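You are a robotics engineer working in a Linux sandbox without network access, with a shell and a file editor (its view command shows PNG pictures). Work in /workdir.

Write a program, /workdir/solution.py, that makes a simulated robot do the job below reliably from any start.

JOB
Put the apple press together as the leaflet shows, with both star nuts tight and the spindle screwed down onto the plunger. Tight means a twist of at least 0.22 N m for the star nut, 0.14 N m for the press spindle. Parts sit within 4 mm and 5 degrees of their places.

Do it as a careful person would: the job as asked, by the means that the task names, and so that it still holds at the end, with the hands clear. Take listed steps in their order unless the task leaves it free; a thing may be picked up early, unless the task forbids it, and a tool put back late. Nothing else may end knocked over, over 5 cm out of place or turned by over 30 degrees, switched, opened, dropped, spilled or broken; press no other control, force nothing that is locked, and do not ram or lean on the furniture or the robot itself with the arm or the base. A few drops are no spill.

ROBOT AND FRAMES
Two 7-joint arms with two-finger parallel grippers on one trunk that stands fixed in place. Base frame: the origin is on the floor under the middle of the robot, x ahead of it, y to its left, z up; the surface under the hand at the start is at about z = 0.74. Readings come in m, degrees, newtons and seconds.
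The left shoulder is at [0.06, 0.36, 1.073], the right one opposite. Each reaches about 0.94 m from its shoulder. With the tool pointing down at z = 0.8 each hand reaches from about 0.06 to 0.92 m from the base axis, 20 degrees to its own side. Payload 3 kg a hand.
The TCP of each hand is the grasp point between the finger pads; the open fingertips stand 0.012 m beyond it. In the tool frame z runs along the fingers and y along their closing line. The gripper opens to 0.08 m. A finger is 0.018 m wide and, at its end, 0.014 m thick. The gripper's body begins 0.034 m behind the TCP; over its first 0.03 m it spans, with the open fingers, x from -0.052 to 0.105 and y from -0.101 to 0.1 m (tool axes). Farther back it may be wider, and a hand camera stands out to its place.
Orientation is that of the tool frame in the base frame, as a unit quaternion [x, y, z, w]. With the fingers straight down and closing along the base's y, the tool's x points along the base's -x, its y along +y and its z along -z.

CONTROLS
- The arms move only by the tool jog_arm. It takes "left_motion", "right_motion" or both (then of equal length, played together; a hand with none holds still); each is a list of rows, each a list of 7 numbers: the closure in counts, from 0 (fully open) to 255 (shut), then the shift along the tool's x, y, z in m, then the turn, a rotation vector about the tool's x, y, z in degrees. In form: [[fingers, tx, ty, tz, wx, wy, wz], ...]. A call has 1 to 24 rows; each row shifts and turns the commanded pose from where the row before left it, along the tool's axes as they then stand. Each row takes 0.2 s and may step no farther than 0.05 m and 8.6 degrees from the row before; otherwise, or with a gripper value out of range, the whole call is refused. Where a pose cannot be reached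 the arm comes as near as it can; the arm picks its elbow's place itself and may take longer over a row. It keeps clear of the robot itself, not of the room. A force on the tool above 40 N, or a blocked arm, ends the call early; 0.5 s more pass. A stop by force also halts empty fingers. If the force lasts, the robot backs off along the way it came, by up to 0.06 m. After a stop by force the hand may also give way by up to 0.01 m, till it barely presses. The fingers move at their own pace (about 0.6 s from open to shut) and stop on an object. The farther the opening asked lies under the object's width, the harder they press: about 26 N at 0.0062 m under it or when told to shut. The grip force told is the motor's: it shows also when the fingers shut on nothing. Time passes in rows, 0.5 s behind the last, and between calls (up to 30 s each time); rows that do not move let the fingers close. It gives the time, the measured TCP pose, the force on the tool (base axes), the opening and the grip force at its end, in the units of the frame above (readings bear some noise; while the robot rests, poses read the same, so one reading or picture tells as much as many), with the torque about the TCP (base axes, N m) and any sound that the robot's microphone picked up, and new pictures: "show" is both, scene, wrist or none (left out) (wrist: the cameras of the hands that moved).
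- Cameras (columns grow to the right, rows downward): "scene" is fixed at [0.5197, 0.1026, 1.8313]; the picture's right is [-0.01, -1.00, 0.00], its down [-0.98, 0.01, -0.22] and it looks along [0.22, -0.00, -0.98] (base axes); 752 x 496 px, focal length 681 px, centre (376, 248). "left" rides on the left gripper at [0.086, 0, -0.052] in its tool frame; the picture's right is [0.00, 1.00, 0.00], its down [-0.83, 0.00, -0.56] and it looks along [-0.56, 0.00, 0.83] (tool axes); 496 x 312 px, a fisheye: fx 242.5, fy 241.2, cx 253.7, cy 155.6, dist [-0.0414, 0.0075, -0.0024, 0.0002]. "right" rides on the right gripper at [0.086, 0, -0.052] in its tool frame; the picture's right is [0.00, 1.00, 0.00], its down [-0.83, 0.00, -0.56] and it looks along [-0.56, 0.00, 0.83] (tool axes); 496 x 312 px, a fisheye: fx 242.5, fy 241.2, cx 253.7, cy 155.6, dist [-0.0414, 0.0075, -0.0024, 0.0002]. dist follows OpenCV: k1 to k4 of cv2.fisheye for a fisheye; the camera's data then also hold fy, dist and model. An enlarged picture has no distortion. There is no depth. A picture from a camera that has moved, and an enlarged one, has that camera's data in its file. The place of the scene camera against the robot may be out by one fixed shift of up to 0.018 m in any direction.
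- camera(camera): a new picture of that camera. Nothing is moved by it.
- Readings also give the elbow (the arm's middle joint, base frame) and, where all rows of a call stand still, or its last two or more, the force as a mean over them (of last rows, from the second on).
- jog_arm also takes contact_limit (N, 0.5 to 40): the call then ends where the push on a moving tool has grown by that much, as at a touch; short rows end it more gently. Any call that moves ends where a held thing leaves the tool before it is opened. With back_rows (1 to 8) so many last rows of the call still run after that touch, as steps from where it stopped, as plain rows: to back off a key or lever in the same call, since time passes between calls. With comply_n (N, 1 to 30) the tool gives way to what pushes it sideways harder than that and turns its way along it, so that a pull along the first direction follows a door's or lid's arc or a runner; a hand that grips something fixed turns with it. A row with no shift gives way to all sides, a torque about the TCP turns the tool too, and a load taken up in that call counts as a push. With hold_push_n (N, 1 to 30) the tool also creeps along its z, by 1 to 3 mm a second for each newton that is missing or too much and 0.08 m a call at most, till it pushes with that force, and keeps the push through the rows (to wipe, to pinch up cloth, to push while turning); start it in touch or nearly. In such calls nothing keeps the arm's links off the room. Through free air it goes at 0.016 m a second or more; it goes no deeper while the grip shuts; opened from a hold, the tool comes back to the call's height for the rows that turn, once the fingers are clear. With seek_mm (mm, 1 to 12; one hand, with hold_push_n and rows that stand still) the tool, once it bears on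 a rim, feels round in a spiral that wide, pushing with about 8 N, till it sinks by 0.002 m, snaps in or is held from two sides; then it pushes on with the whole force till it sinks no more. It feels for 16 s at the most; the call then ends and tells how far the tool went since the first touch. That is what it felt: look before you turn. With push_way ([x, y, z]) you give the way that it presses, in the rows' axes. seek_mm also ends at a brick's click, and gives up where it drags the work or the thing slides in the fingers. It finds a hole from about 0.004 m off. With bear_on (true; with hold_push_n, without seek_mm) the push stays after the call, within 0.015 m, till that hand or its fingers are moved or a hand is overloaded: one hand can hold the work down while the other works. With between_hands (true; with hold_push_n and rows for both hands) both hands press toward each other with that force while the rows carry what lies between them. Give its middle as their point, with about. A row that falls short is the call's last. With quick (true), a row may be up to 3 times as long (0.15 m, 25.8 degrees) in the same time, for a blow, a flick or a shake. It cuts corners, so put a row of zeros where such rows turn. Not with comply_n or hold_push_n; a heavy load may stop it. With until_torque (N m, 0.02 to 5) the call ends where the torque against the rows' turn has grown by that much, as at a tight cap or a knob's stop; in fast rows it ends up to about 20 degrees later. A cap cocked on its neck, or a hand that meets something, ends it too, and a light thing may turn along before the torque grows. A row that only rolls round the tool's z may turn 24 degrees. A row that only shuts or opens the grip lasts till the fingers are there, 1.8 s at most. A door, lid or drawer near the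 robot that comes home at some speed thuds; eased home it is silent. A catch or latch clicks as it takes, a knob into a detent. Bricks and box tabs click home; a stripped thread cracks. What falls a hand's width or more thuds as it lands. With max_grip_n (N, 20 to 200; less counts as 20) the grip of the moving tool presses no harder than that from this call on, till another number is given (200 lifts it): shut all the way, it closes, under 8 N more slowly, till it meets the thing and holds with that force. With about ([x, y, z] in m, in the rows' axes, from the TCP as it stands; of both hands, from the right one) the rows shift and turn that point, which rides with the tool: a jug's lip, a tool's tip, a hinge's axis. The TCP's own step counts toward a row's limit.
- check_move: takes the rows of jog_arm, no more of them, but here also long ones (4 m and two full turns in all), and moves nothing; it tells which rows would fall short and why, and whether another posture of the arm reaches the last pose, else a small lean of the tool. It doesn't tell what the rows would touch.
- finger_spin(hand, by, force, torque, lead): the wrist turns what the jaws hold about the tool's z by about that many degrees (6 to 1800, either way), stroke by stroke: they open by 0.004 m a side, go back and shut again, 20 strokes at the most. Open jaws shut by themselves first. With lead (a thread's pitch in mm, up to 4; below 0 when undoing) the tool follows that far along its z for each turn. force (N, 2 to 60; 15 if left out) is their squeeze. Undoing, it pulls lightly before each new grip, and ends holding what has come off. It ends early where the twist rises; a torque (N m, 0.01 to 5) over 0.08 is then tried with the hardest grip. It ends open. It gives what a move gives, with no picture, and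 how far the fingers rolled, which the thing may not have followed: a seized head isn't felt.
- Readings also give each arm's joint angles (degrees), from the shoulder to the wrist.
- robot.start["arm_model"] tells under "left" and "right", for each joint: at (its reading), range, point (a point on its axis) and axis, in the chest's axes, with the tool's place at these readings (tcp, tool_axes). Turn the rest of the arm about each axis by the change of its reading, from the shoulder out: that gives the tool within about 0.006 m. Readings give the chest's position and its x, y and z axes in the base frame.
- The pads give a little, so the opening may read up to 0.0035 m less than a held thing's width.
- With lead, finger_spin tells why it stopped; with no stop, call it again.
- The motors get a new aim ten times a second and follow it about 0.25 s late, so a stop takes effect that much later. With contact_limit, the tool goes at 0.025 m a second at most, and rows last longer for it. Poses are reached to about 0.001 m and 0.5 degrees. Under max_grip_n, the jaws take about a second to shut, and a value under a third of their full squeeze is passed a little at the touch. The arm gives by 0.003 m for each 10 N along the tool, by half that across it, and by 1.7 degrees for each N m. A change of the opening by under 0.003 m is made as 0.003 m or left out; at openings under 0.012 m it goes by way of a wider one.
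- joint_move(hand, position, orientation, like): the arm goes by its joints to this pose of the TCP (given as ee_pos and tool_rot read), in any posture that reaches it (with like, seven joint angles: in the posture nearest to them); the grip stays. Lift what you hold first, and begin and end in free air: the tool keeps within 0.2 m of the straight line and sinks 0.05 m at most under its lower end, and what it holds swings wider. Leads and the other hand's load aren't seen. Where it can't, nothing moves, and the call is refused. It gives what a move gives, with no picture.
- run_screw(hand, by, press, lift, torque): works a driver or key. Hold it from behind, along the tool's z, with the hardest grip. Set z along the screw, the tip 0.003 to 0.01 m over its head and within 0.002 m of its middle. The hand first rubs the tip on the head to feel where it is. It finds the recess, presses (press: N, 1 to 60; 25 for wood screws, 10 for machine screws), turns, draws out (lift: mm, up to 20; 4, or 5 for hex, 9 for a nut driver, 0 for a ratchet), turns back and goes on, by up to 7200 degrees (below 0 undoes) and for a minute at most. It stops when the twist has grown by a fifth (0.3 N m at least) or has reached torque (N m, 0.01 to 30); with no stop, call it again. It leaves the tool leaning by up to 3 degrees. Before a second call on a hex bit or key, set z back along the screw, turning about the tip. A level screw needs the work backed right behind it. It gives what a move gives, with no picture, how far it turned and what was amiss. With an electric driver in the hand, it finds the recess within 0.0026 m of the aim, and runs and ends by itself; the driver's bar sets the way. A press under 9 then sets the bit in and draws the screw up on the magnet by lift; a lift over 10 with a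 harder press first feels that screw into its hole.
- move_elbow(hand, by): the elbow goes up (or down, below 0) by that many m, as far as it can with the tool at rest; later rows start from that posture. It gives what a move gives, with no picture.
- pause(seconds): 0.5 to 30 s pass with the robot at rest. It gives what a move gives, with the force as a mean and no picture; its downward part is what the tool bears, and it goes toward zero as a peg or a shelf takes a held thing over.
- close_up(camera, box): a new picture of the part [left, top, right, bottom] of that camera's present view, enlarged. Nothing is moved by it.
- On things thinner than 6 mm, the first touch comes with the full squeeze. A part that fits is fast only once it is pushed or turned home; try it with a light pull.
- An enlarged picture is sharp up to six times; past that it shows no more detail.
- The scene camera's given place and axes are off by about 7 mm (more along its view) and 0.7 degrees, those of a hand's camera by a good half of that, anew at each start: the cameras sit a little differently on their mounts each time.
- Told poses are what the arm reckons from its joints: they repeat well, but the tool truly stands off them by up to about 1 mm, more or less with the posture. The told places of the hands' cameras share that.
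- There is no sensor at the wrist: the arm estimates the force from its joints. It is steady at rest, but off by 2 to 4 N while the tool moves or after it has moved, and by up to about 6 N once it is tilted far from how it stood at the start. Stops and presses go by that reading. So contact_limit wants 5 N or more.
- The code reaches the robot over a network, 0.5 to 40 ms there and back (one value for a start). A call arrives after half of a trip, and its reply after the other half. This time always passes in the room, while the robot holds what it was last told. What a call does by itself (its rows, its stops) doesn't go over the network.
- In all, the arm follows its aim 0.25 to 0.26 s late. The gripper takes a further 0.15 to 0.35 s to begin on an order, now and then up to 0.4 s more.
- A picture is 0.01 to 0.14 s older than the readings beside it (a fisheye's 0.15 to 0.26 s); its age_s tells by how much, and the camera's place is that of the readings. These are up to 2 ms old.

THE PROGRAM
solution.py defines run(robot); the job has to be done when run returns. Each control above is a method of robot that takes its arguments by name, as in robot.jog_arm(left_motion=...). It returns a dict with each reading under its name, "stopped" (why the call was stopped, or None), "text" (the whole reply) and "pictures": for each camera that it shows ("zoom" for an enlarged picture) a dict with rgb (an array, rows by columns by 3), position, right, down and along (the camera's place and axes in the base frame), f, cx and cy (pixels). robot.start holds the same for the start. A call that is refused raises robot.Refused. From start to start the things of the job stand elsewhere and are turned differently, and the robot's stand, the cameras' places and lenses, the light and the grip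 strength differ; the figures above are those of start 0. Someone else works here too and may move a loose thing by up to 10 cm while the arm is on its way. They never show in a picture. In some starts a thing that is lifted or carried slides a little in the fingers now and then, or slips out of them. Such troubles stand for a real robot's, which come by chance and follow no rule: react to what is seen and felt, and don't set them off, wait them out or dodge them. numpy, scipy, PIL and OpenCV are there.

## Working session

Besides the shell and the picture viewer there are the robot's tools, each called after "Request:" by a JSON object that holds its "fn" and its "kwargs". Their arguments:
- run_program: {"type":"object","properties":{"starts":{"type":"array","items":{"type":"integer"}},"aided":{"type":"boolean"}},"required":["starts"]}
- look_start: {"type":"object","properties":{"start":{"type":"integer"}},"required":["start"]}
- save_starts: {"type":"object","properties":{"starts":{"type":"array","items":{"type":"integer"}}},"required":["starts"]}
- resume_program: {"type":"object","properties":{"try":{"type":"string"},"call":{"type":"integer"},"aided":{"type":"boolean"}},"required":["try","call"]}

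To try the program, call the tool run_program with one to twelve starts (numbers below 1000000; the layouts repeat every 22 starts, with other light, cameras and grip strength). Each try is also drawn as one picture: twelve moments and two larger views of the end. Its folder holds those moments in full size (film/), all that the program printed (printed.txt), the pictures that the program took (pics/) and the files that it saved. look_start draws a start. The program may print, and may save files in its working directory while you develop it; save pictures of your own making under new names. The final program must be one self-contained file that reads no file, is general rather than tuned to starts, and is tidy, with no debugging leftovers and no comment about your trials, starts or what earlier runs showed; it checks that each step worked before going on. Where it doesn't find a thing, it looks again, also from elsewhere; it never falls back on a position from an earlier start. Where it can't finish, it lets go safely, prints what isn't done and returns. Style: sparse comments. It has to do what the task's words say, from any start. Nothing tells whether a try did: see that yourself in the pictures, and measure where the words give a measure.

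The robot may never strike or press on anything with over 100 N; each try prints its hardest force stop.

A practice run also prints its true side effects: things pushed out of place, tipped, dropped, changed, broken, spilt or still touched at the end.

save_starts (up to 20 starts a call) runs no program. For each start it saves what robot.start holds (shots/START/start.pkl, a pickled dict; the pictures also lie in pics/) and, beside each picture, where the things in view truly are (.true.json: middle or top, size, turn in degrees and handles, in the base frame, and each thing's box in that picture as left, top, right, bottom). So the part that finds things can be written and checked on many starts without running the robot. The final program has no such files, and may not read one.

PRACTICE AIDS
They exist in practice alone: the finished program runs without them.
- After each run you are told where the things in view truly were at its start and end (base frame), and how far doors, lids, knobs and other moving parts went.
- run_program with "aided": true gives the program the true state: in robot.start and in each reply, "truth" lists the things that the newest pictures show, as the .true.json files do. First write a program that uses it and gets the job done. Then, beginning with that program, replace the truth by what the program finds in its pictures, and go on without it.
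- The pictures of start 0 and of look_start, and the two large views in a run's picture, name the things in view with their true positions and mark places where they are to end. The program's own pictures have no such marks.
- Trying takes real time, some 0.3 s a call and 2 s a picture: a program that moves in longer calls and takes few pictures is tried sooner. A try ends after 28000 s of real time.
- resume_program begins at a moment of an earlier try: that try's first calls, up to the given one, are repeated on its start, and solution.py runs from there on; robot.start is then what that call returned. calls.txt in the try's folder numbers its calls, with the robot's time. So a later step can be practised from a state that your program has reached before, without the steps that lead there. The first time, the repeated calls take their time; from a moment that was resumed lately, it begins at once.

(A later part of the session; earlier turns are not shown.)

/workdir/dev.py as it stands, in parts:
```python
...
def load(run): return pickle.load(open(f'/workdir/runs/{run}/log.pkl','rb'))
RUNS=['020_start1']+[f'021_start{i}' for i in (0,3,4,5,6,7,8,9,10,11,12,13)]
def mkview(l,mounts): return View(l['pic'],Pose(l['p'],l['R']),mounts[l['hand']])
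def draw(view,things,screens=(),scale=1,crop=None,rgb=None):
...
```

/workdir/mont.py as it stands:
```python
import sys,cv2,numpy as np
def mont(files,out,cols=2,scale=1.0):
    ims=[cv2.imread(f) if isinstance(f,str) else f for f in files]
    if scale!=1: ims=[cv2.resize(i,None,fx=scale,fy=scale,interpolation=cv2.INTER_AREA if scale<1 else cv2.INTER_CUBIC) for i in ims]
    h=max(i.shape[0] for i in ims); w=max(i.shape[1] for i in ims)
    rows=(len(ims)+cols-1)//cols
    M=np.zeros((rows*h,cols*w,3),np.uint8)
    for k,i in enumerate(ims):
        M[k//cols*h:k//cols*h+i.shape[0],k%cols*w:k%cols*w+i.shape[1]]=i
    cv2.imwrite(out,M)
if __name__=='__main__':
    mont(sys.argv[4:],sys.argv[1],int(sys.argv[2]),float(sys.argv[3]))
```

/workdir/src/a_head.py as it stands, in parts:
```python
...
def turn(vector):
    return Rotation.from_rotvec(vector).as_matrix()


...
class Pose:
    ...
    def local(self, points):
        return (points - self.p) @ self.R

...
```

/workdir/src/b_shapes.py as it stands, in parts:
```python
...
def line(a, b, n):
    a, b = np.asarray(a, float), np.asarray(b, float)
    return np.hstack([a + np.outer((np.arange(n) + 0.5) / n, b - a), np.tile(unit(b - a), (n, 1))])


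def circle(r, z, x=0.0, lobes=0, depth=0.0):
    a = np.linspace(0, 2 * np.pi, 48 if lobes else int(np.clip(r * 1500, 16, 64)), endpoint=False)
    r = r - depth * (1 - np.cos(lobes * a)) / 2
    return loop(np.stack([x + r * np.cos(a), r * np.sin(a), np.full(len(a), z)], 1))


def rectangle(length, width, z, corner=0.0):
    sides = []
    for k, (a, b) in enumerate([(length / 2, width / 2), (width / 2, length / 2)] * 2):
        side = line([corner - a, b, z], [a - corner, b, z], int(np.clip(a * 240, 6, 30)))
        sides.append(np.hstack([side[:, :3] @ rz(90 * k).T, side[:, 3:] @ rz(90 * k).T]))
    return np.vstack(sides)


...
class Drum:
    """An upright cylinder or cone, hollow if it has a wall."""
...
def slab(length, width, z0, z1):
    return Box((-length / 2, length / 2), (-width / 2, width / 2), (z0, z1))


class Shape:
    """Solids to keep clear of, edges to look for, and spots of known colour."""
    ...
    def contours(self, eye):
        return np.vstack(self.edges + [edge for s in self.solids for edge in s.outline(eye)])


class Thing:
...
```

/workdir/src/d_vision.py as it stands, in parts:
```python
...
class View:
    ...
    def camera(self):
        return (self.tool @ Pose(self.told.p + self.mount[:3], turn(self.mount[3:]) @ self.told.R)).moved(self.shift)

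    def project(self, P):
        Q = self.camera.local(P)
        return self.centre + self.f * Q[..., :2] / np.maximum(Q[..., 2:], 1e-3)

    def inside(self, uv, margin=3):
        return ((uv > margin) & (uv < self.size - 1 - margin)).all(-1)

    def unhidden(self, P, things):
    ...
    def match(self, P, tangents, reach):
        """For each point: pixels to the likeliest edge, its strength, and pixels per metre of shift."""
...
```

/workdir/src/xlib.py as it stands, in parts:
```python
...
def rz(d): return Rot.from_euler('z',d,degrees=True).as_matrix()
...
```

View /workdir/v/a.png

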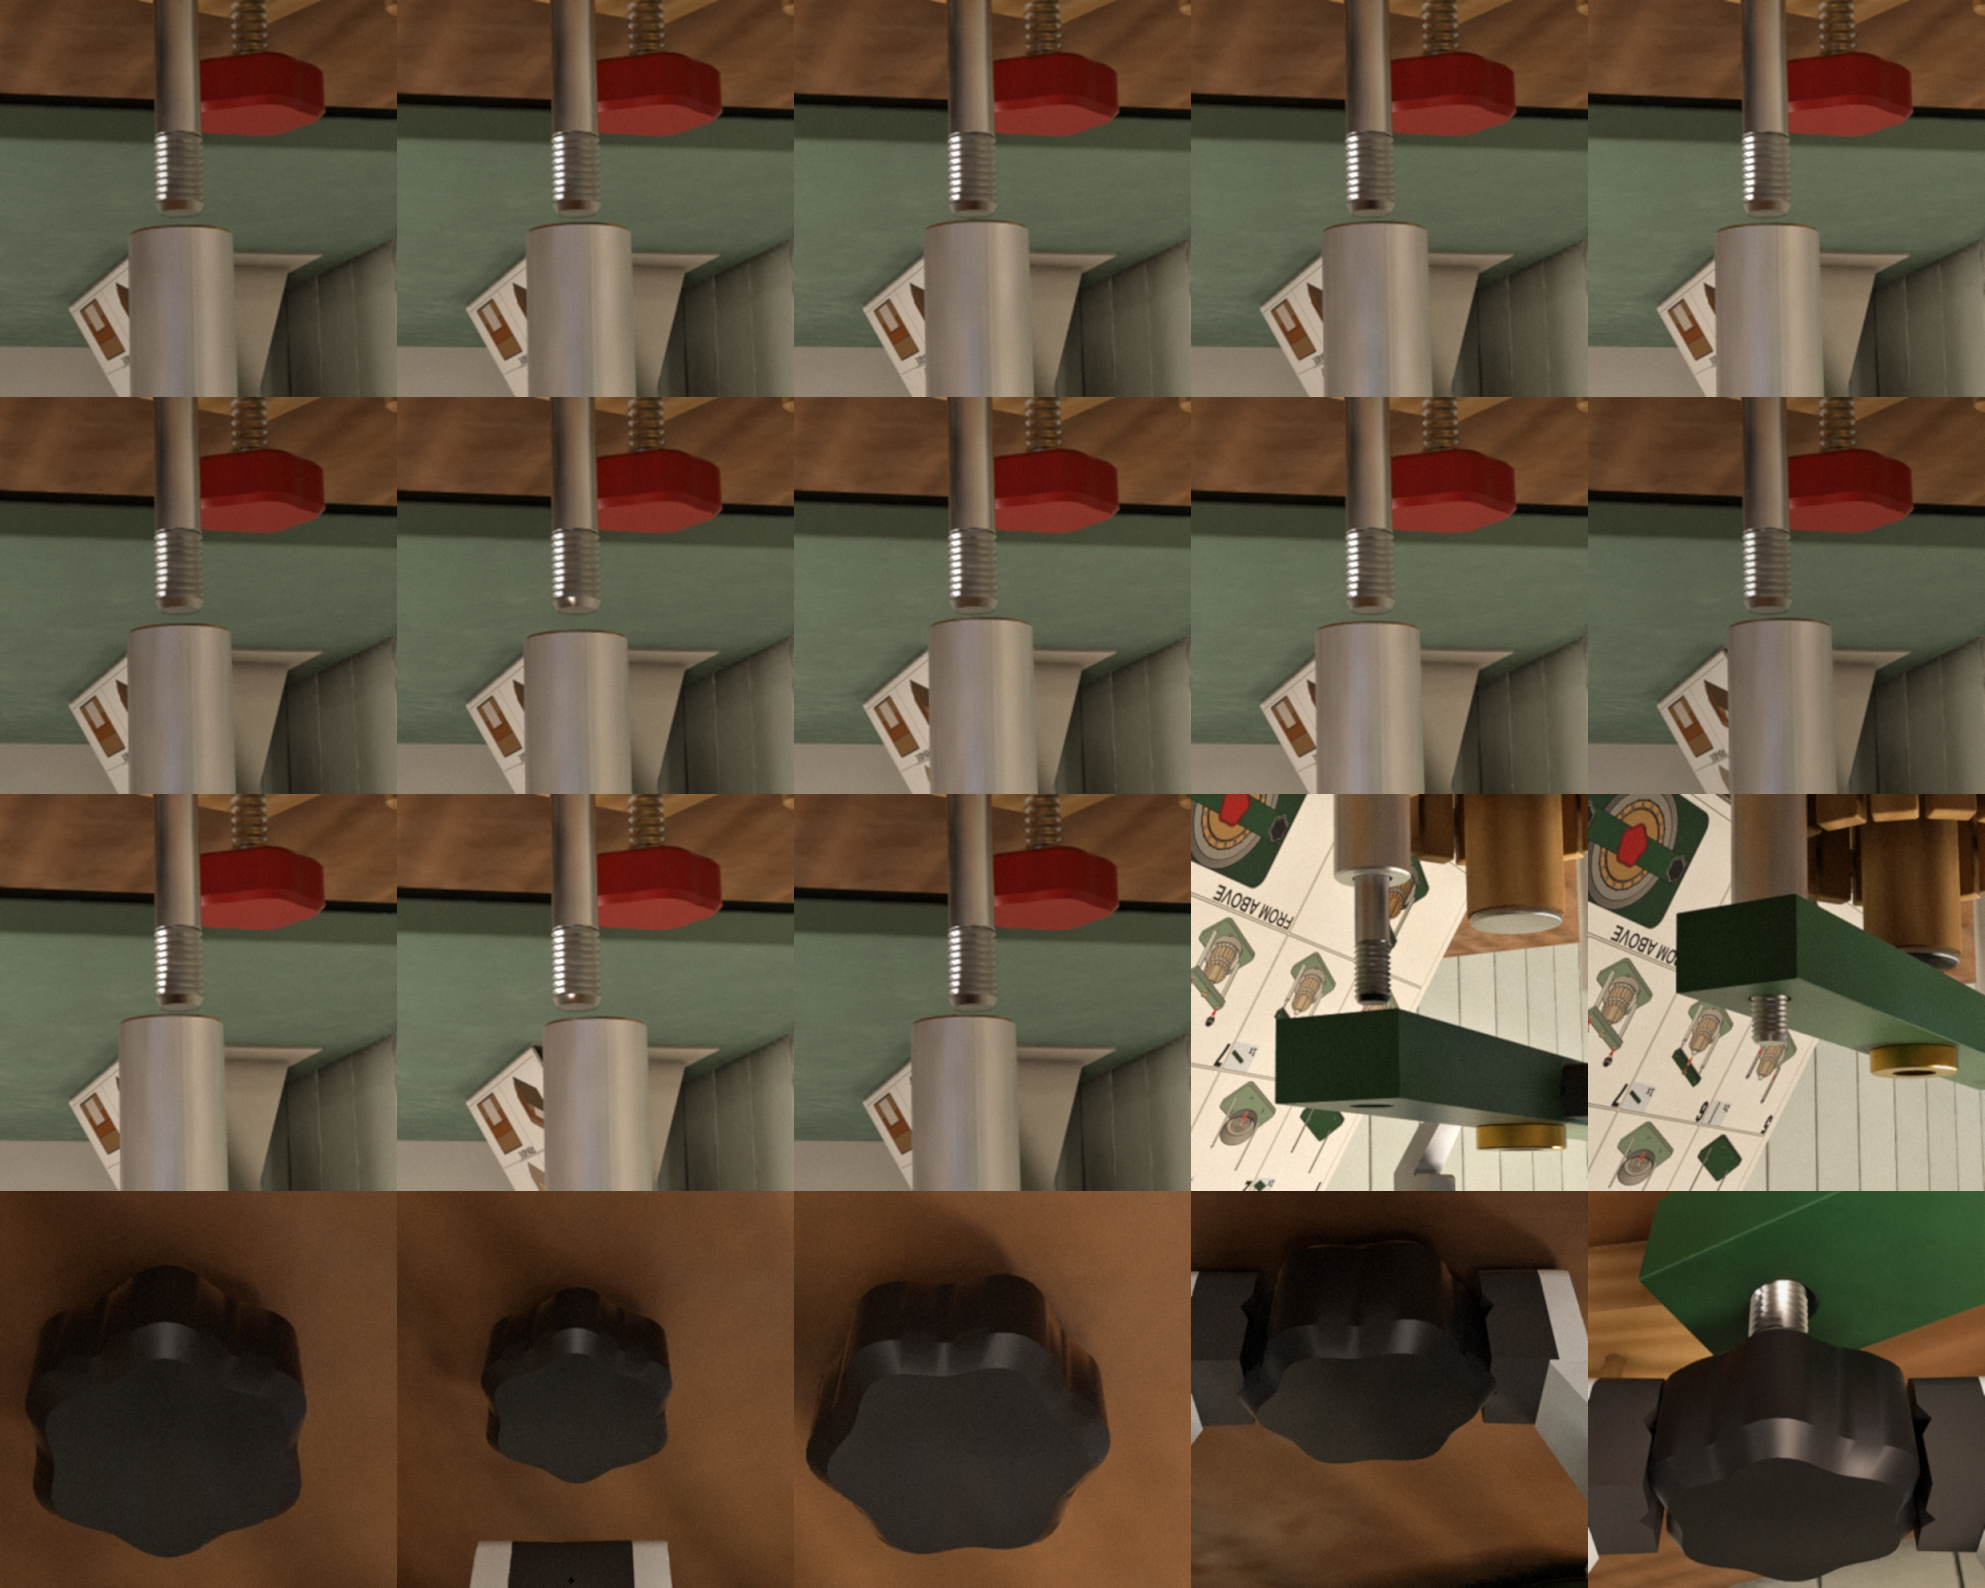

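```bash
cd /workdir; cat >> dev.py <<'E'

def bundle(make,prm,sig,groups,reaches=(4,3,2,2,2,2),drift=0.0005,verbose=True):
    """groups: list of dict(items=[(thing,[views],slack)], mounts=[arrays], screens=fn). Shared shape params prm (dict)."""
    keys=[k for k in prm if sig.get(k,0)>0]; s=np.array([sig[k] for k in keys]); x0=np.array([prm[k] for k in keys])
    for reach in reaches:
        shape=make(prm); alt=[make({**prm,k:prm[k]+1e-6}) for k in keys]
        H=np.eye(len(keys)); g=-(np.array([prm[k] for k in keys])-x0)/s; back=[]; res=[]
        for G in groups:
            nm=len(G['mounts']); views=list({id(v):v for _,vs,_ in G['items'] for v in vs}.values())
            n=6*nm+3*len(views)+6*len(G['items'])
            spread=np.r_[[.004,.004,.004,.007,.007,.007]*nm,[drift]*3*len(views),np.ravel([it[2] for it in G['items']])]
            G.setdefault('tot',np.zeros(6*len(G['items'])))
            total=np.r_[np.ravel(G['mounts']),np.ravel([v.shift for v in views]),G['tot']]
            Js=[];es=[];ws=[]
            for ii,(t,vs,_) in enumerate(G['items']):
                t.shape=shape
                for v in vs:
                    eye=t.pose.local(v.camera.p); E=shape.contours(eye); P=t.pose.at(E[:,:3])
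                    ok=v.inside(v.project(P)); ok[ok]=v.unhidden(P[ok],[t,*getattr(v,'screens',[])])
                    if not ok.any(): continue
                    e,w,gain=v.match(P[ok],E[ok,3:]@t.pose.R.T,reach); P=P[ok]
                    J=np.zeros((len(P),len(keys)+n))
                    for k,a in enumerate(alt):
                        E2=a.contours(eye)
                        if len(E2)==len(E): J[:,k]=((E2-E)[ok,:3]@t.pose.R.T*gain).sum(1)/1e-6*s[k]
                        else: print('count',keys[k])
                    K=J[:,len(keys):]
                    for k,m in enumerate(G['mounts']):
                        if m is v.mount: K[:,6*k:6*k+6]=-np.hstack([gain@v.tool.R,np.cross(P-v.camera.p,gain)@v.tool.R])
                    i=[id(u) for u in views].index(id(v)); K[:,6*nm+3*i:6*nm+3*i+3]=-gain
                    o=6*nm+3*len(views)+6*ii; K[:,o:o+6]=np.hstack([gain,np.cross(P-t.pose.p,gain)])
                    K*=spread
                    Js.append(J);es.append(e);ws.append(0.3*w/(1+(e/(0.6*reach))**2)**2)
            J=np.vstack(Js);e=np.concatenate(es);w=np.concatenate(ws); res.append(np.sqrt((w*e*e).sum()/w.sum()))
            A=J.T*w@J; b=J.T@(w*e); m=len(keys); D=A[m:,m:]+np.eye(n); bb=b[m:]-total/np.maximum(spread,1e-9)
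            H+=A[:m,:m]-A[:m,m:]@np.linalg.solve(D,A[m:,:m]); g+=b[:m]-A[:m,m:]@np.linalg.solve(D,bb)
            back.append((G,D,bb,A[m:,:m],spread,views))
        dx=np.linalg.solve(H,g) if keys else np.zeros(0)
        for k,d in zip(keys,dx*s): prm[k]+=d
        for G,D,bb,B,spread,views in back:
            st=np.linalg.solve(D,bb-B@dx)*spread; nm=len(G['mounts'])
            for k,m in enumerate(G['mounts']): m+=st[6*k:6*k+6]
            for i,v in enumerate(views): v.shift=v.shift+st[6*nm+3*i:6*nm+3*i+3]
            rest=st[6*nm+3*len(views):]; G['tot']+=rest
            for (t,_,_),d in zip(G['items'],rest.reshape(-1,6)): t.pose=Pose(t.pose.p+d[:3],turn(d[3:])@t.pose.R)
        if verbose: print(reach,'rms %.2f'%np.mean(res),' '.join(f'{k}={prm[k]*1000:.2f}' for k in keys))
    return prm
def fingers(l):
    w=l['w']/2
    return Thing(Shape([Box((-0.0105,0.0105),(s*w,s*(w+0.02))[::s],(-0.04,0.013)) for s in(1,-1)]+[Box((-0.012,0.012),(s*(w+0.008),s*(w+0.035))[::s],(-0.05,-0.008)) for s in(1,-1)]),Pose(l['p'],l['R']))
E
cat > t2.py <<'E'
from dev import *
def make(p):
    X=p['X']
    return Shape([slab(p['L'],p['W'],0,p['ze'])]+[d for x in(-X,X) for d in (Drum(p['r'],0.0171,0.1671,x),Drum(p['rt'],0.1672,0.1829,x))],
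      [rectangle(p['L'],p['W'],p['ze'],0.02)]+[circle(p['rc'],p['top'],x) for x in(-X,X)]+[circle(p['rt'],p['zt'],x) for x in(-X,X)])
prm=dict(L=.2501,W=.1601,ze=.0155,X=.1025,r=.0047,rt=.005,rc=.004,top=.184,zt=.168)
G=[]
for run in RUNS:
    L=load(run); M={'left':np.zeros(6),'right':np.zeros(6)}
    V=[]
    for l in L:
        if l['tag']=='calz': v=mkview(l,M); v.screens=[fingers(l)]; V.append(v)
    b=Thing(make(prm),Pose([0.77,0.11,0.74],rz(-90)))
    fit(V,b,[0]*6,mounts=True,reaches=(14,10,6,4),drift=0.0003)
    G.append(dict(items=[(b,V,[0]*6)],mounts=list(M.values())))
bundle(make,prm,{k:0.002 for k in prm},G,reaches=(3,3,2,2,2,2,2,2))
S=np.array([[v.shift for v in g['items'][0][1]] for g in G])*1000
print(S.mean(0).round(2)); print(S.std(0).round(2))
for g in G: print((np.ravel(g['mounts'])*1000).round(1))
b,V,_=G[1]['items'][0]
mont([draw(v,[b],scale=5,crop=(b.pose.at([x,0,ROD_TOP-0.008]),120)) for v in V for x in (-ROD_X,ROD_X)],'v/b.png',7,1)
E
python3 t2.py
```

```text
3 rms 0.65 L=249.23 W=159.27 ze=15.46 X=102.53 r=4.37 rt=4.95 rc=4.01 top=183.70 zt=167.74
3 rms 0.55 L=248.94 W=158.99 ze=15.56 X=102.51 r=4.27 rt=4.93 rc=3.99 top=183.68 zt=167.70
2 rms 0.44 L=248.96 W=158.97 ze=15.59 X=102.57 r=4.26 rt=4.93 rc=3.93 top=183.83 zt=167.73
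2 rms 0.44 L=249.01 W=158.98 ze=15.60 X=102.61 r=4.26 rt=4.94 rc=3.90 top=183.95 zt=167.77
2 rms 0.43 L=249.06 W=159.00 ze=15.60 X=102.64 r=4.25 rt=4.94 rc=3.88 top=184.03 zt=167.81
2 rms 0.43 L=249.09 W=159.01 ze=15.60 X=102.65 r=4.25 rt=4.94 rc=3.87 top=184.08 zt=167.83
2 rms 0.43 L=249.12 W=159.02 ze=15.60 X=102.66 r=4.25 rt=4.94 rc=3.87 top=184.12 zt=167.85
2 rms 0.43 L=249.13 W=159.03 ze=15.60 X=102.67 r=4.25 rt=4.94 rc=3.86 top=184.14 zt=167.86
[[-0.24 -0.   -0.15]
 [-0.33 -0.11  0.07]
 [-0.28  0.13 -0.07]
 [-0.54  0.33 -0.02]
 [-0.06 -0.17 -0.01]
 [ 0.02 -0.08 -0.25]
 [-0.22  0.08  0.08]
 [ 0.4  -0.08  0.03]
 [ 0.01 -0.48  0.14]
 [-0.04  0.01  0.18]]
[[0.4  0.46 0.24]
 [0.54 0.55 0.29]
 [0.7  0.72 0.21]
 [0.61 0.39 0.28]
 [0.37 0.51 0.39]
 [0.37 0.41 0.29]
 [0.29 0.36 0.27]
 [0.62 0.56 0.18]
 [0.33 0.5  0.32]
 [0.27 0.33 0.14]]
[ 0.  -3.  -1.8 -6.7 -3.9 -4.7 -1.2  3.6  2.7 -8.3 -5.4 -2.7]
[-6.8 -0.4 10.9 -3.  -3.6  1.2 -5.1 -5.   2.9  0.7 -4.  -0.7]
[ 3.4 -3.4 -4.7  1.2 -0.6  1.7 -1.2  3.4  1.  -6.1  0.9  8. ]
[  1.3   2.    1.6  -3.6  -1.3 -10.5  -0.7   3.    0.7  -6.4  -0.2  -1.1]
[ 7.  -0.1 -3.5 -3.2 -3.7  0.7  1.7 -0.7  2.4  5.4 -4.1 -3. ]
[ 1.1  1.6 -2.   0.  -4.8  4.9  0.7 -1.3  1.1  0.9  5.3 -4.8]
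[-0.4 -2.1 -1.8 -3.6 -2.5 -3.  -3.9 -3.1  5.6  0.5 -6.1  3.6]
[-1.3 -2.8  4.5 -1.  -7.7  2.5  1.2  1.8  0.4 -1.8  2.7 -3.3]
[-4.3 -0.5  2.  -2.6  0.1  1.3 -4.3 -1.9  4.8 -2.   3.1 -0.9]
[-2.8 -3.  -5.4  0.3 -3.1  0.7  6.6  1.7 -0.5  2.9  0.8 -2. ]
[-1.5  0.8 -0.2 -4.  -0.5  0.   6.   0.8 -2.4 -0.5  5.4 -0.4]
[-2.5 -1.6  2.7  9.7  1.2 -1.6  2.4  3.7 -3.3 -1.8 -2.8 -5.7]
[-2.6 -5.6  5.8 -0.3 -4.4 -4.3 -0.4 -0.7  3.5  5.1 -0.5 -0.6]
```

```bash
cd /workdir; cat >> t2.py <<'E'
pickle.dump({r:dict(zip(('left','right'),g['mounts'])) for r,g in zip(RUNS,G)},open('mounts.pkl','wb'))
ims=[]
for g in G[:6]:
  for k in (0,5):
    v=g['items'][0][1][k]; sh=v.shift; v.shift=np.zeros(3)
    w=0.04
    E=[line([.009,s*w,.012],[.009,s*(w+.014),.012],8) for s in(1,-1)]+[line([x,s*w,.012],[x,s*w,-.008],8) for s in(1,-1) for x in(.009,-.009)]+[line([.009,s*w,.012],[-.009,s*w,.012],8) for s in (1,-1)]
    t=Thing(Shape([Box((0,1e-4),(0,1e-4),(0,1e-4))],E),v.tool)
    ims.append(draw(v,[t],scale=3,crop=(v.tool.at([0,0.045,0.003]),200)))
    ims.append(draw(v,[t],scale=3,crop=(v.tool.at([0,-0.045,0.003]),200)))
mont(ims,'v/a.png',6,0.8)
E
python3 t2.py >/dev/null
```

```text
(no output)
```

View /workdir/v/a.png

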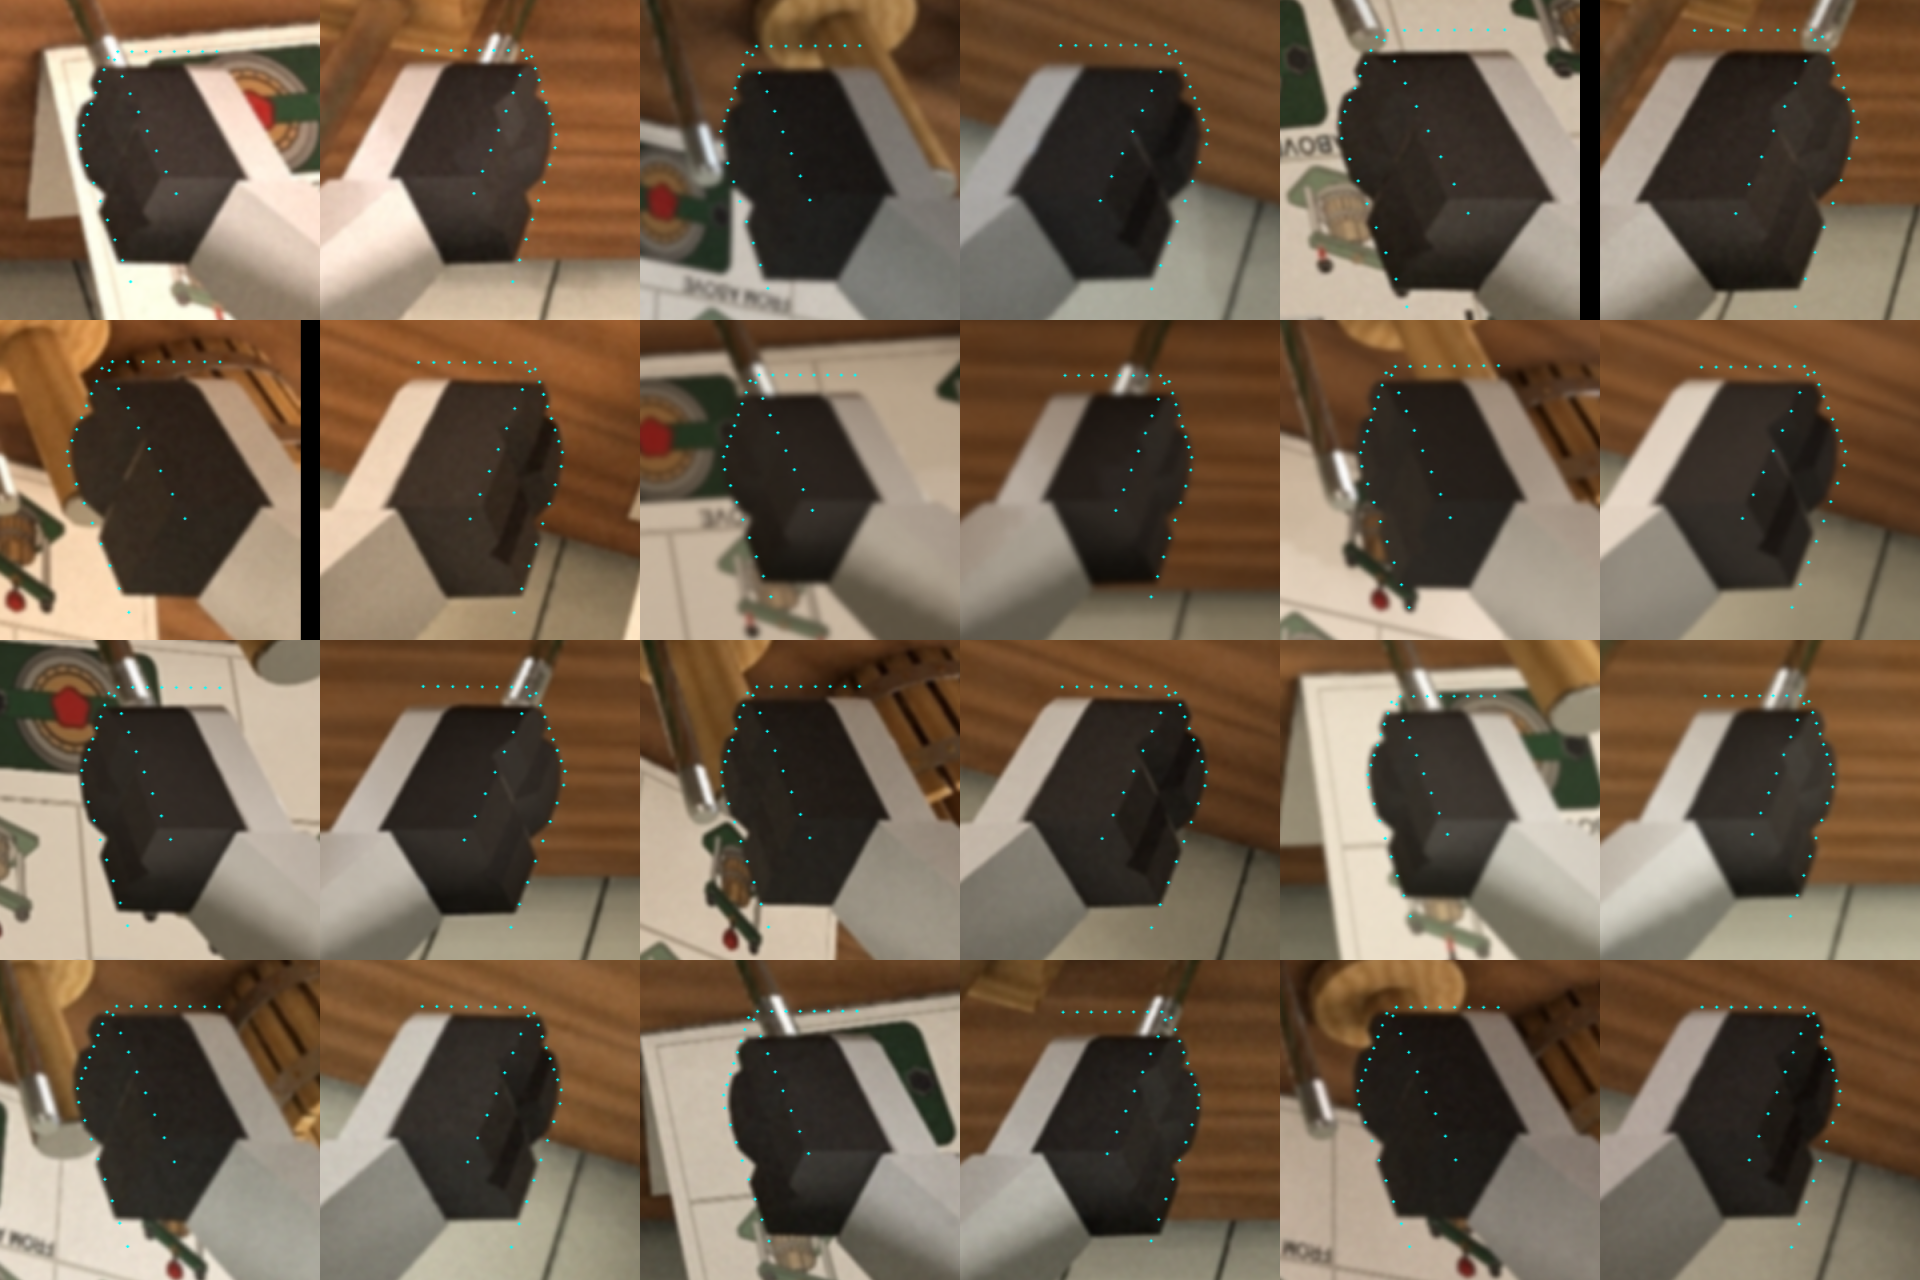

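```bash
cd /workdir; sed -i "s/\[drift\]\*3\*len(views),np.ravel(\[it/np.repeat([getattr(v,'drift',drift) for v in views],3),np.ravel([it/" dev.py
cat > t2.py <<'E'
from dev import *
import copy
def make(p):
    X=p['X']; w=0.04; xa=0.00875
    F=[]
    for s in (1,-1):
        F+=[line([xa,s*(w+.002),10+p['zt1']],[xa,s*(w+.009),10+p['zt1']],8),line([xa,s*(w+p['yb']),10-.006],[xa,s*(w+p['yb2']),10+.008],12),
            line([-xa,s*(w+.0015),10+p['zr']],[-xa,s*(w+.0085),10+p['zr']],8)]
    return Shape([slab(p['L'],p['W'],0,p['ze'])]+[d for x in(-X,X) for d in (Drum(p['r'],0.0171,0.1671,x),Drum(p['rt'],0.1672,0.1829,x))],
      F+[rectangle(p['L'],p['W'],p['ze'],0.02)]+[circle(p['rc'],p['top'],x) for x in(-X,X)]+[circle(p['rt'],p['zt'],x) for x in(-X,X)])
prm=dict(L=.2491,W=.159,ze=.0156,X=.1025,r=.00425,rt=.00495,rc=.0039,top=.184,zt=.168,zt1=.0093,yb=.0100,yb2=.0100,zr=-.0070)
G=[]; M0=pickle.load(open('mounts.pkl','rb'))
for run in RUNS:
    L=load(run); M=M0[run]
    V=[]
    b=Thing(make(prm),Pose([0.77,0.11,0.74],rz(-90)))
    for l in L:
        if l['tag']=='calz':
            v=mkview(l,M); v.screens=[fingers(l)]; V.append(v)
            u=copy.copy(v); u.tool=b.pose@Pose([0,0,10]); u.screens=[]; u.drift=0; V.append(u)
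    G.append(dict(items=[(b,V,[0]*6)],mounts=list(M.values())))
bundle(make,prm,{k:0.002 for k in prm if k not in('X','top')},G,reaches=(6,5,4,3,3,2,2,2,2,2))
S=np.array([[v.shift for v in g['items'][0][1][::2]] for g in G])*1000
print(S.mean(0).round(2)); print(S.std(0).round(2))
for g in G: print((np.ravel(g['mounts'])*1000).round(1))
pickle.dump({r:dict(zip(('left','right'),g['mounts'])) for r,g in zip(RUNS,G)},open('mounts2.pkl','wb'))
ims=[]
for g in G[:6]:
  for k in (1,11):
    v=g['items'][0][1][k]; t=g['items'][0][0]
    ims.append(draw(v,[t],scale=3,crop=(v.tool.at([0,0.045,0.003]),200)))
    ims.append(draw(v,[t],scale=3,crop=(v.tool.at([0,-0.045,0.003]),200)))
mont(ims,'v/a.png',6,0.7)
E
python3 t2.py
```

```text
6 rms 1.15 L=249.25 W=159.20 ze=15.78 r=4.13 rt=4.78 rc=4.15 zt=168.25 zt1=9.14 yb=9.27 yb2=9.12 zr=-7.14
5 rms 0.81 L=249.19 W=159.12 ze=15.97 r=4.15 rt=4.82 rc=4.23 zt=168.37 zt1=9.05 yb=9.06 yb2=8.91 zr=-7.16
4 rms 0.69 L=249.10 W=159.03 ze=16.07 r=4.17 rt=4.85 rc=4.22 zt=168.37 zt1=9.06 yb=8.97 yb2=8.82 zr=-7.11
3 rms 0.58 L=249.00 W=158.93 ze=16.09 r=4.20 rt=4.88 rc=4.16 zt=168.29 zt1=9.18 yb=8.93 yb2=8.79 zr=-7.00
3 rms 0.58 L=248.93 W=158.88 ze=16.07 r=4.21 rt=4.90 rc=4.10 zt=168.21 zt1=9.29 yb=8.91 yb2=8.77 zr=-6.89
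2 rms 0.46 L=248.86 W=158.83 ze=15.97 r=4.22 rt=4.91 rc=4.01 zt=168.04 zt1=9.47 yb=8.90 yb2=8.76 zr=-6.72
2 rms 0.46 L=248.81 W=158.81 ze=15.87 r=4.23 rt=4.92 rc=3.94 zt=167.92 zt1=9.61 yb=8.89 yb2=8.74 zr=-6.60
2 rms 0.45 L=248.79 W=158.80 ze=15.80 r=4.23 rt=4.93 rc=3.90 zt=167.84 zt1=9.69 yb=8.88 yb2=8.73 zr=-6.52
2 rms 0.45 L=248.78 W=158.80 ze=15.76 r=4.24 rt=4.93 rc=3.88 zt=167.80 zt1=9.74 yb=8.87 yb2=8.72 zr=-6.48
2 rms 0.45 L=248.77 W=158.79 ze=15.73 r=4.24 rt=4.93 rc=3.87 zt=167.78 zt1=9.77 yb=8.87 yb2=8.71 zr=-6.45
[[-0.21 -0.05 -0.16]
 [-0.38 -0.14  0.07]
 [-0.27  0.17 -0.09]
 [-0.5   0.31 -0.  ]
 [-0.04 -0.22  0.01]
 [ 0.02 -0.13 -0.26]
 [-0.15  0.06  0.04]
 [ 0.43 -0.02  0.09]
 [ 0.01 -0.53  0.12]
 [-0.02 -0.01  0.22]]
[[0.4  0.47 0.27]
 [0.52 0.56 0.34]
 [0.73 0.76 0.25]
 [0.6  0.42 0.28]
 [0.41 0.52 0.38]
 [0.37 0.46 0.35]
 [0.29 0.37 0.36]
 [0.58 0.55 0.2 ]
 [0.35 0.52 0.34]
 [0.26 0.33 0.14]]
[-0.4 -2.3 -1.6 -5.6 -3.6 -4.1 -1.5  3.6  3.6 -7.9 -6.  -3.1]
[-7.  -0.4 11.3 -3.  -3.8  1.1 -5.4 -5.2  3.4  0.1 -4.  -0.7]
[ 3.4 -3.3 -4.5  1.4 -0.9  1.9 -1.4  3.7  1.2 -5.6  0.9  8.5]
[  0.9   2.    2.3  -3.5  -1.4 -10.6  -1.2   3.    0.8  -6.5   0.4  -0.9]
[ 7.  -0.3 -3.7 -3.5 -3.7  0.5  1.1 -0.3  1.7  5.7 -2.5 -1.9]
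[ 1.2  1.  -2.2 -0.9 -5.2  4.3  0.2 -1.   0.3  0.9  7.  -4. ]
[-0.5 -1.8 -1.3 -2.7 -2.9 -3.  -4.6 -2.7  6.1  1.3 -5.5  4.2]
[-1.3 -2.4  5.5 -0.5 -8.8  2.9  1.1  1.6  1.6 -1.9  1.3 -3.7]
[-4.4 -0.1  2.6 -1.8 -0.4  1.5 -4.9 -1.8  5.4 -1.9  3.5 -0.7]
[-3.2 -2.9 -5.1  0.5 -2.8  0.7  6.6  1.9 -0.4  3.2  0.4 -1.7]
[-1.6  0.6 -0.  -4.3 -0.6 -0.2  5.5  1.3 -2.2  0.3  5.8  0.3]
[-2.8 -1.5  2.9  9.7  1.3 -1.4  2.1  3.8 -3.3 -2.  -2.5 -5.2]
[-3.3 -5.   6.5  0.5 -3.9 -3.6 -0.8 -0.6  4.   5.3 -0.5 -0.5]
```

View /workdir/v/a.png

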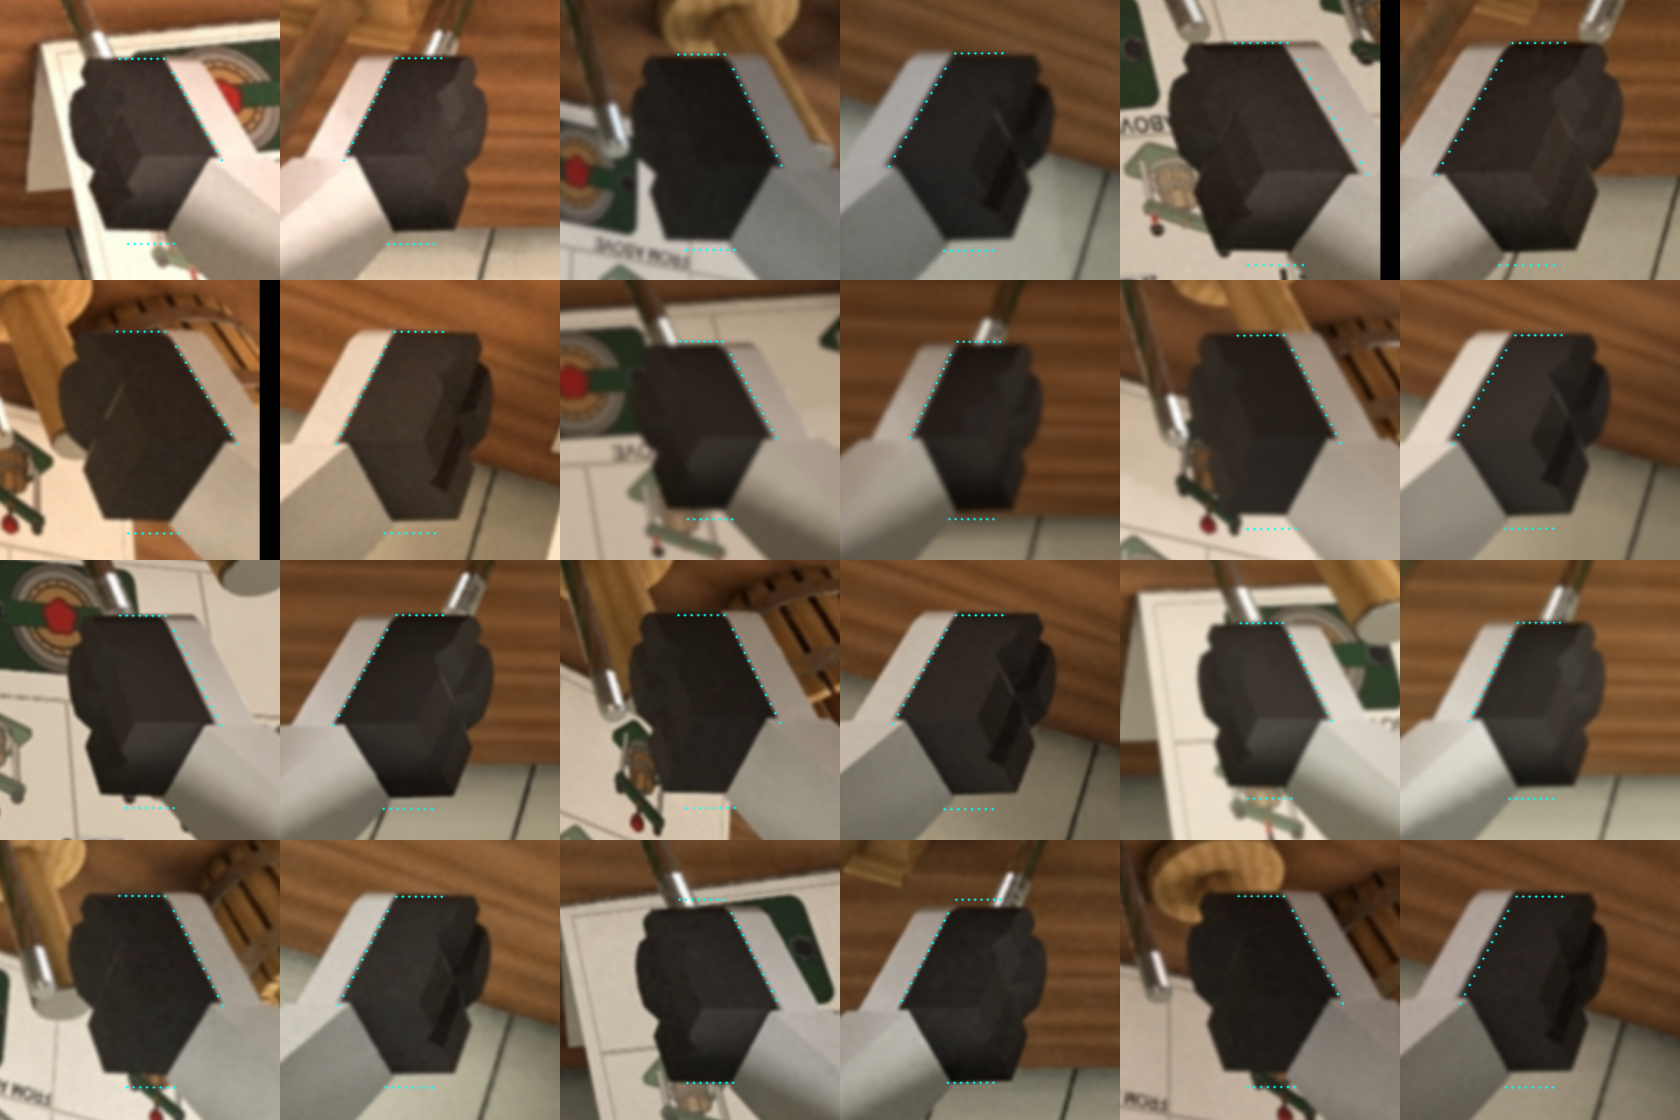

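```bash
cd /workdir; sed -i 's/zt1=.0093,yb=.0100,yb2=.0100,zr=-.0070/zt1=.0095,yb=.0089,yb2=.0088,zr=-.0048/; s/reaches=(6,5,4,3,3,2,2,2,2,2)/reaches=(8,8,6,5,4,3,3,2,2,2,2,2,2,2)/' t2.py; python3 t2.py | tail -42
```

```text
3 rms 0.57 L=249.19 W=159.09 ze=16.86 r=4.19 rt=4.85 rc=4.90 zt=169.20 zt1=8.28 yb=8.90 yb2=8.78 zr=-6.43
3 rms 0.57 L=249.15 W=159.06 ze=16.95 r=4.20 rt=4.87 rc=4.96 zt=169.27 zt1=8.23 yb=8.90 yb2=8.77 zr=-6.48
2 rms 0.46 L=249.12 W=159.03 ze=16.98 r=4.21 rt=4.88 rc=4.98 zt=169.26 zt1=8.24 yb=8.91 yb2=8.77 zr=-6.47
2 rms 0.46 L=249.10 W=159.02 ze=17.00 r=4.21 rt=4.89 rc=5.00 zt=169.27 zt1=8.25 yb=8.91 yb2=8.78 zr=-6.46
2 rms 0.46 L=249.09 W=159.01 ze=17.01 r=4.22 rt=4.89 rc=5.01 zt=169.27 zt1=8.26 yb=8.91 yb2=8.78 zr=-6.45
2 rms 0.46 L=249.08 W=159.01 ze=17.02 r=4.22 rt=4.90 rc=5.02 zt=169.27 zt1=8.27 yb=8.92 yb2=8.78 zr=-6.45
2 rms 0.46 L=249.08 W=159.00 ze=17.02 r=4.22 rt=4.90 rc=5.02 zt=169.27 zt1=8.27 yb=8.92 yb2=8.78 zr=-6.44
2 rms 0.46 L=249.08 W=159.00 ze=17.02 r=4.22 rt=4.90 rc=5.02 zt=169.27 zt1=8.28 yb=8.92 yb2=8.79 zr=-6.44
2 rms 0.46 L=249.08 W=159.00 ze=17.02 r=4.22 rt=4.90 rc=5.02 zt=169.27 zt1=8.28 yb=8.92 yb2=8.79 zr=-6.43
[[-0.07 -0.07 -0.16]
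 [-0.44 -0.22  0.16]
 [ 0.37  0.18  0.13]
 [-0.36  0.43 -0.02]
 [ 0.21 -0.39  0.32]
 [ 0.03 -0.13 -0.28]
 [-0.17  0.15  0.23]
 [ 1.02  0.38  0.3 ]
 [ 0.2  -0.58  0.14]
 [ 0.13  0.18  0.41]]
[[0.39 0.45 0.27]
 [0.53 0.52 0.24]
 [0.72 0.77 0.3 ]
 [0.6  0.41 0.27]
 [0.37 0.48 0.43]
 [0.37 0.47 0.34]
 [0.29 0.35 0.3 ]
 [0.59 0.54 0.17]
 [0.35 0.53 0.32]
 [0.26 0.34 0.19]]
[-0.2 -2.3 -3.6 -5.4 -3.  -4.  -1.3  3.6  2.  -7.4 -6.2 -3.4]
[-6.3 -0.   9.7 -2.4 -4.5  1.6 -5.3 -5.2  1.8  0.1 -3.8 -0.7]
[ 3.5 -3.3 -6.4  1.2 -0.3  2.3 -1.3  3.7 -0.5 -5.6  1.   8.4]
[  1.    2.    0.8  -3.5  -1.2 -10.7  -1.    3.   -1.   -6.6   0.5  -0.9]
[ 7.2 -0.3 -5.6 -3.5 -3.3  0.4  1.3 -0.3  0.   5.8 -2.4 -2. ]
[ 1.5  1.  -2.3 -1.2 -6.9  4.4  0.3 -1.  -1.5  1.   7.3 -4.1]
[-0.1 -1.6 -3.2 -2.1 -2.7 -2.9 -4.4 -2.7  4.5  1.3 -5.6  4.1]
[-1.1 -2.5  3.9 -0.5 -8.7  2.5  1.3  1.7  0.  -1.9  1.2 -3.6]
[-4.3 -0.1  0.7 -2.   0.   1.7 -4.7 -1.8  3.8 -1.7  3.3 -0.8]
[-3.  -2.9 -6.9  0.5 -2.6  0.8  6.8  1.9 -2.1  3.   0.6 -1.6]
[-1.5  0.6 -1.7 -4.3 -0.3 -0.3  5.7  1.3 -3.7  0.5  5.9  0.1]
[-2.3 -1.2  1.1 10.   1.  -1.   2.3  3.8 -5.  -1.9 -2.5 -5.3]
[-3.3 -5.   4.5  0.6 -3.1 -3.6 -0.7 -0.6  2.5  5.6 -0.5 -0.4]
```

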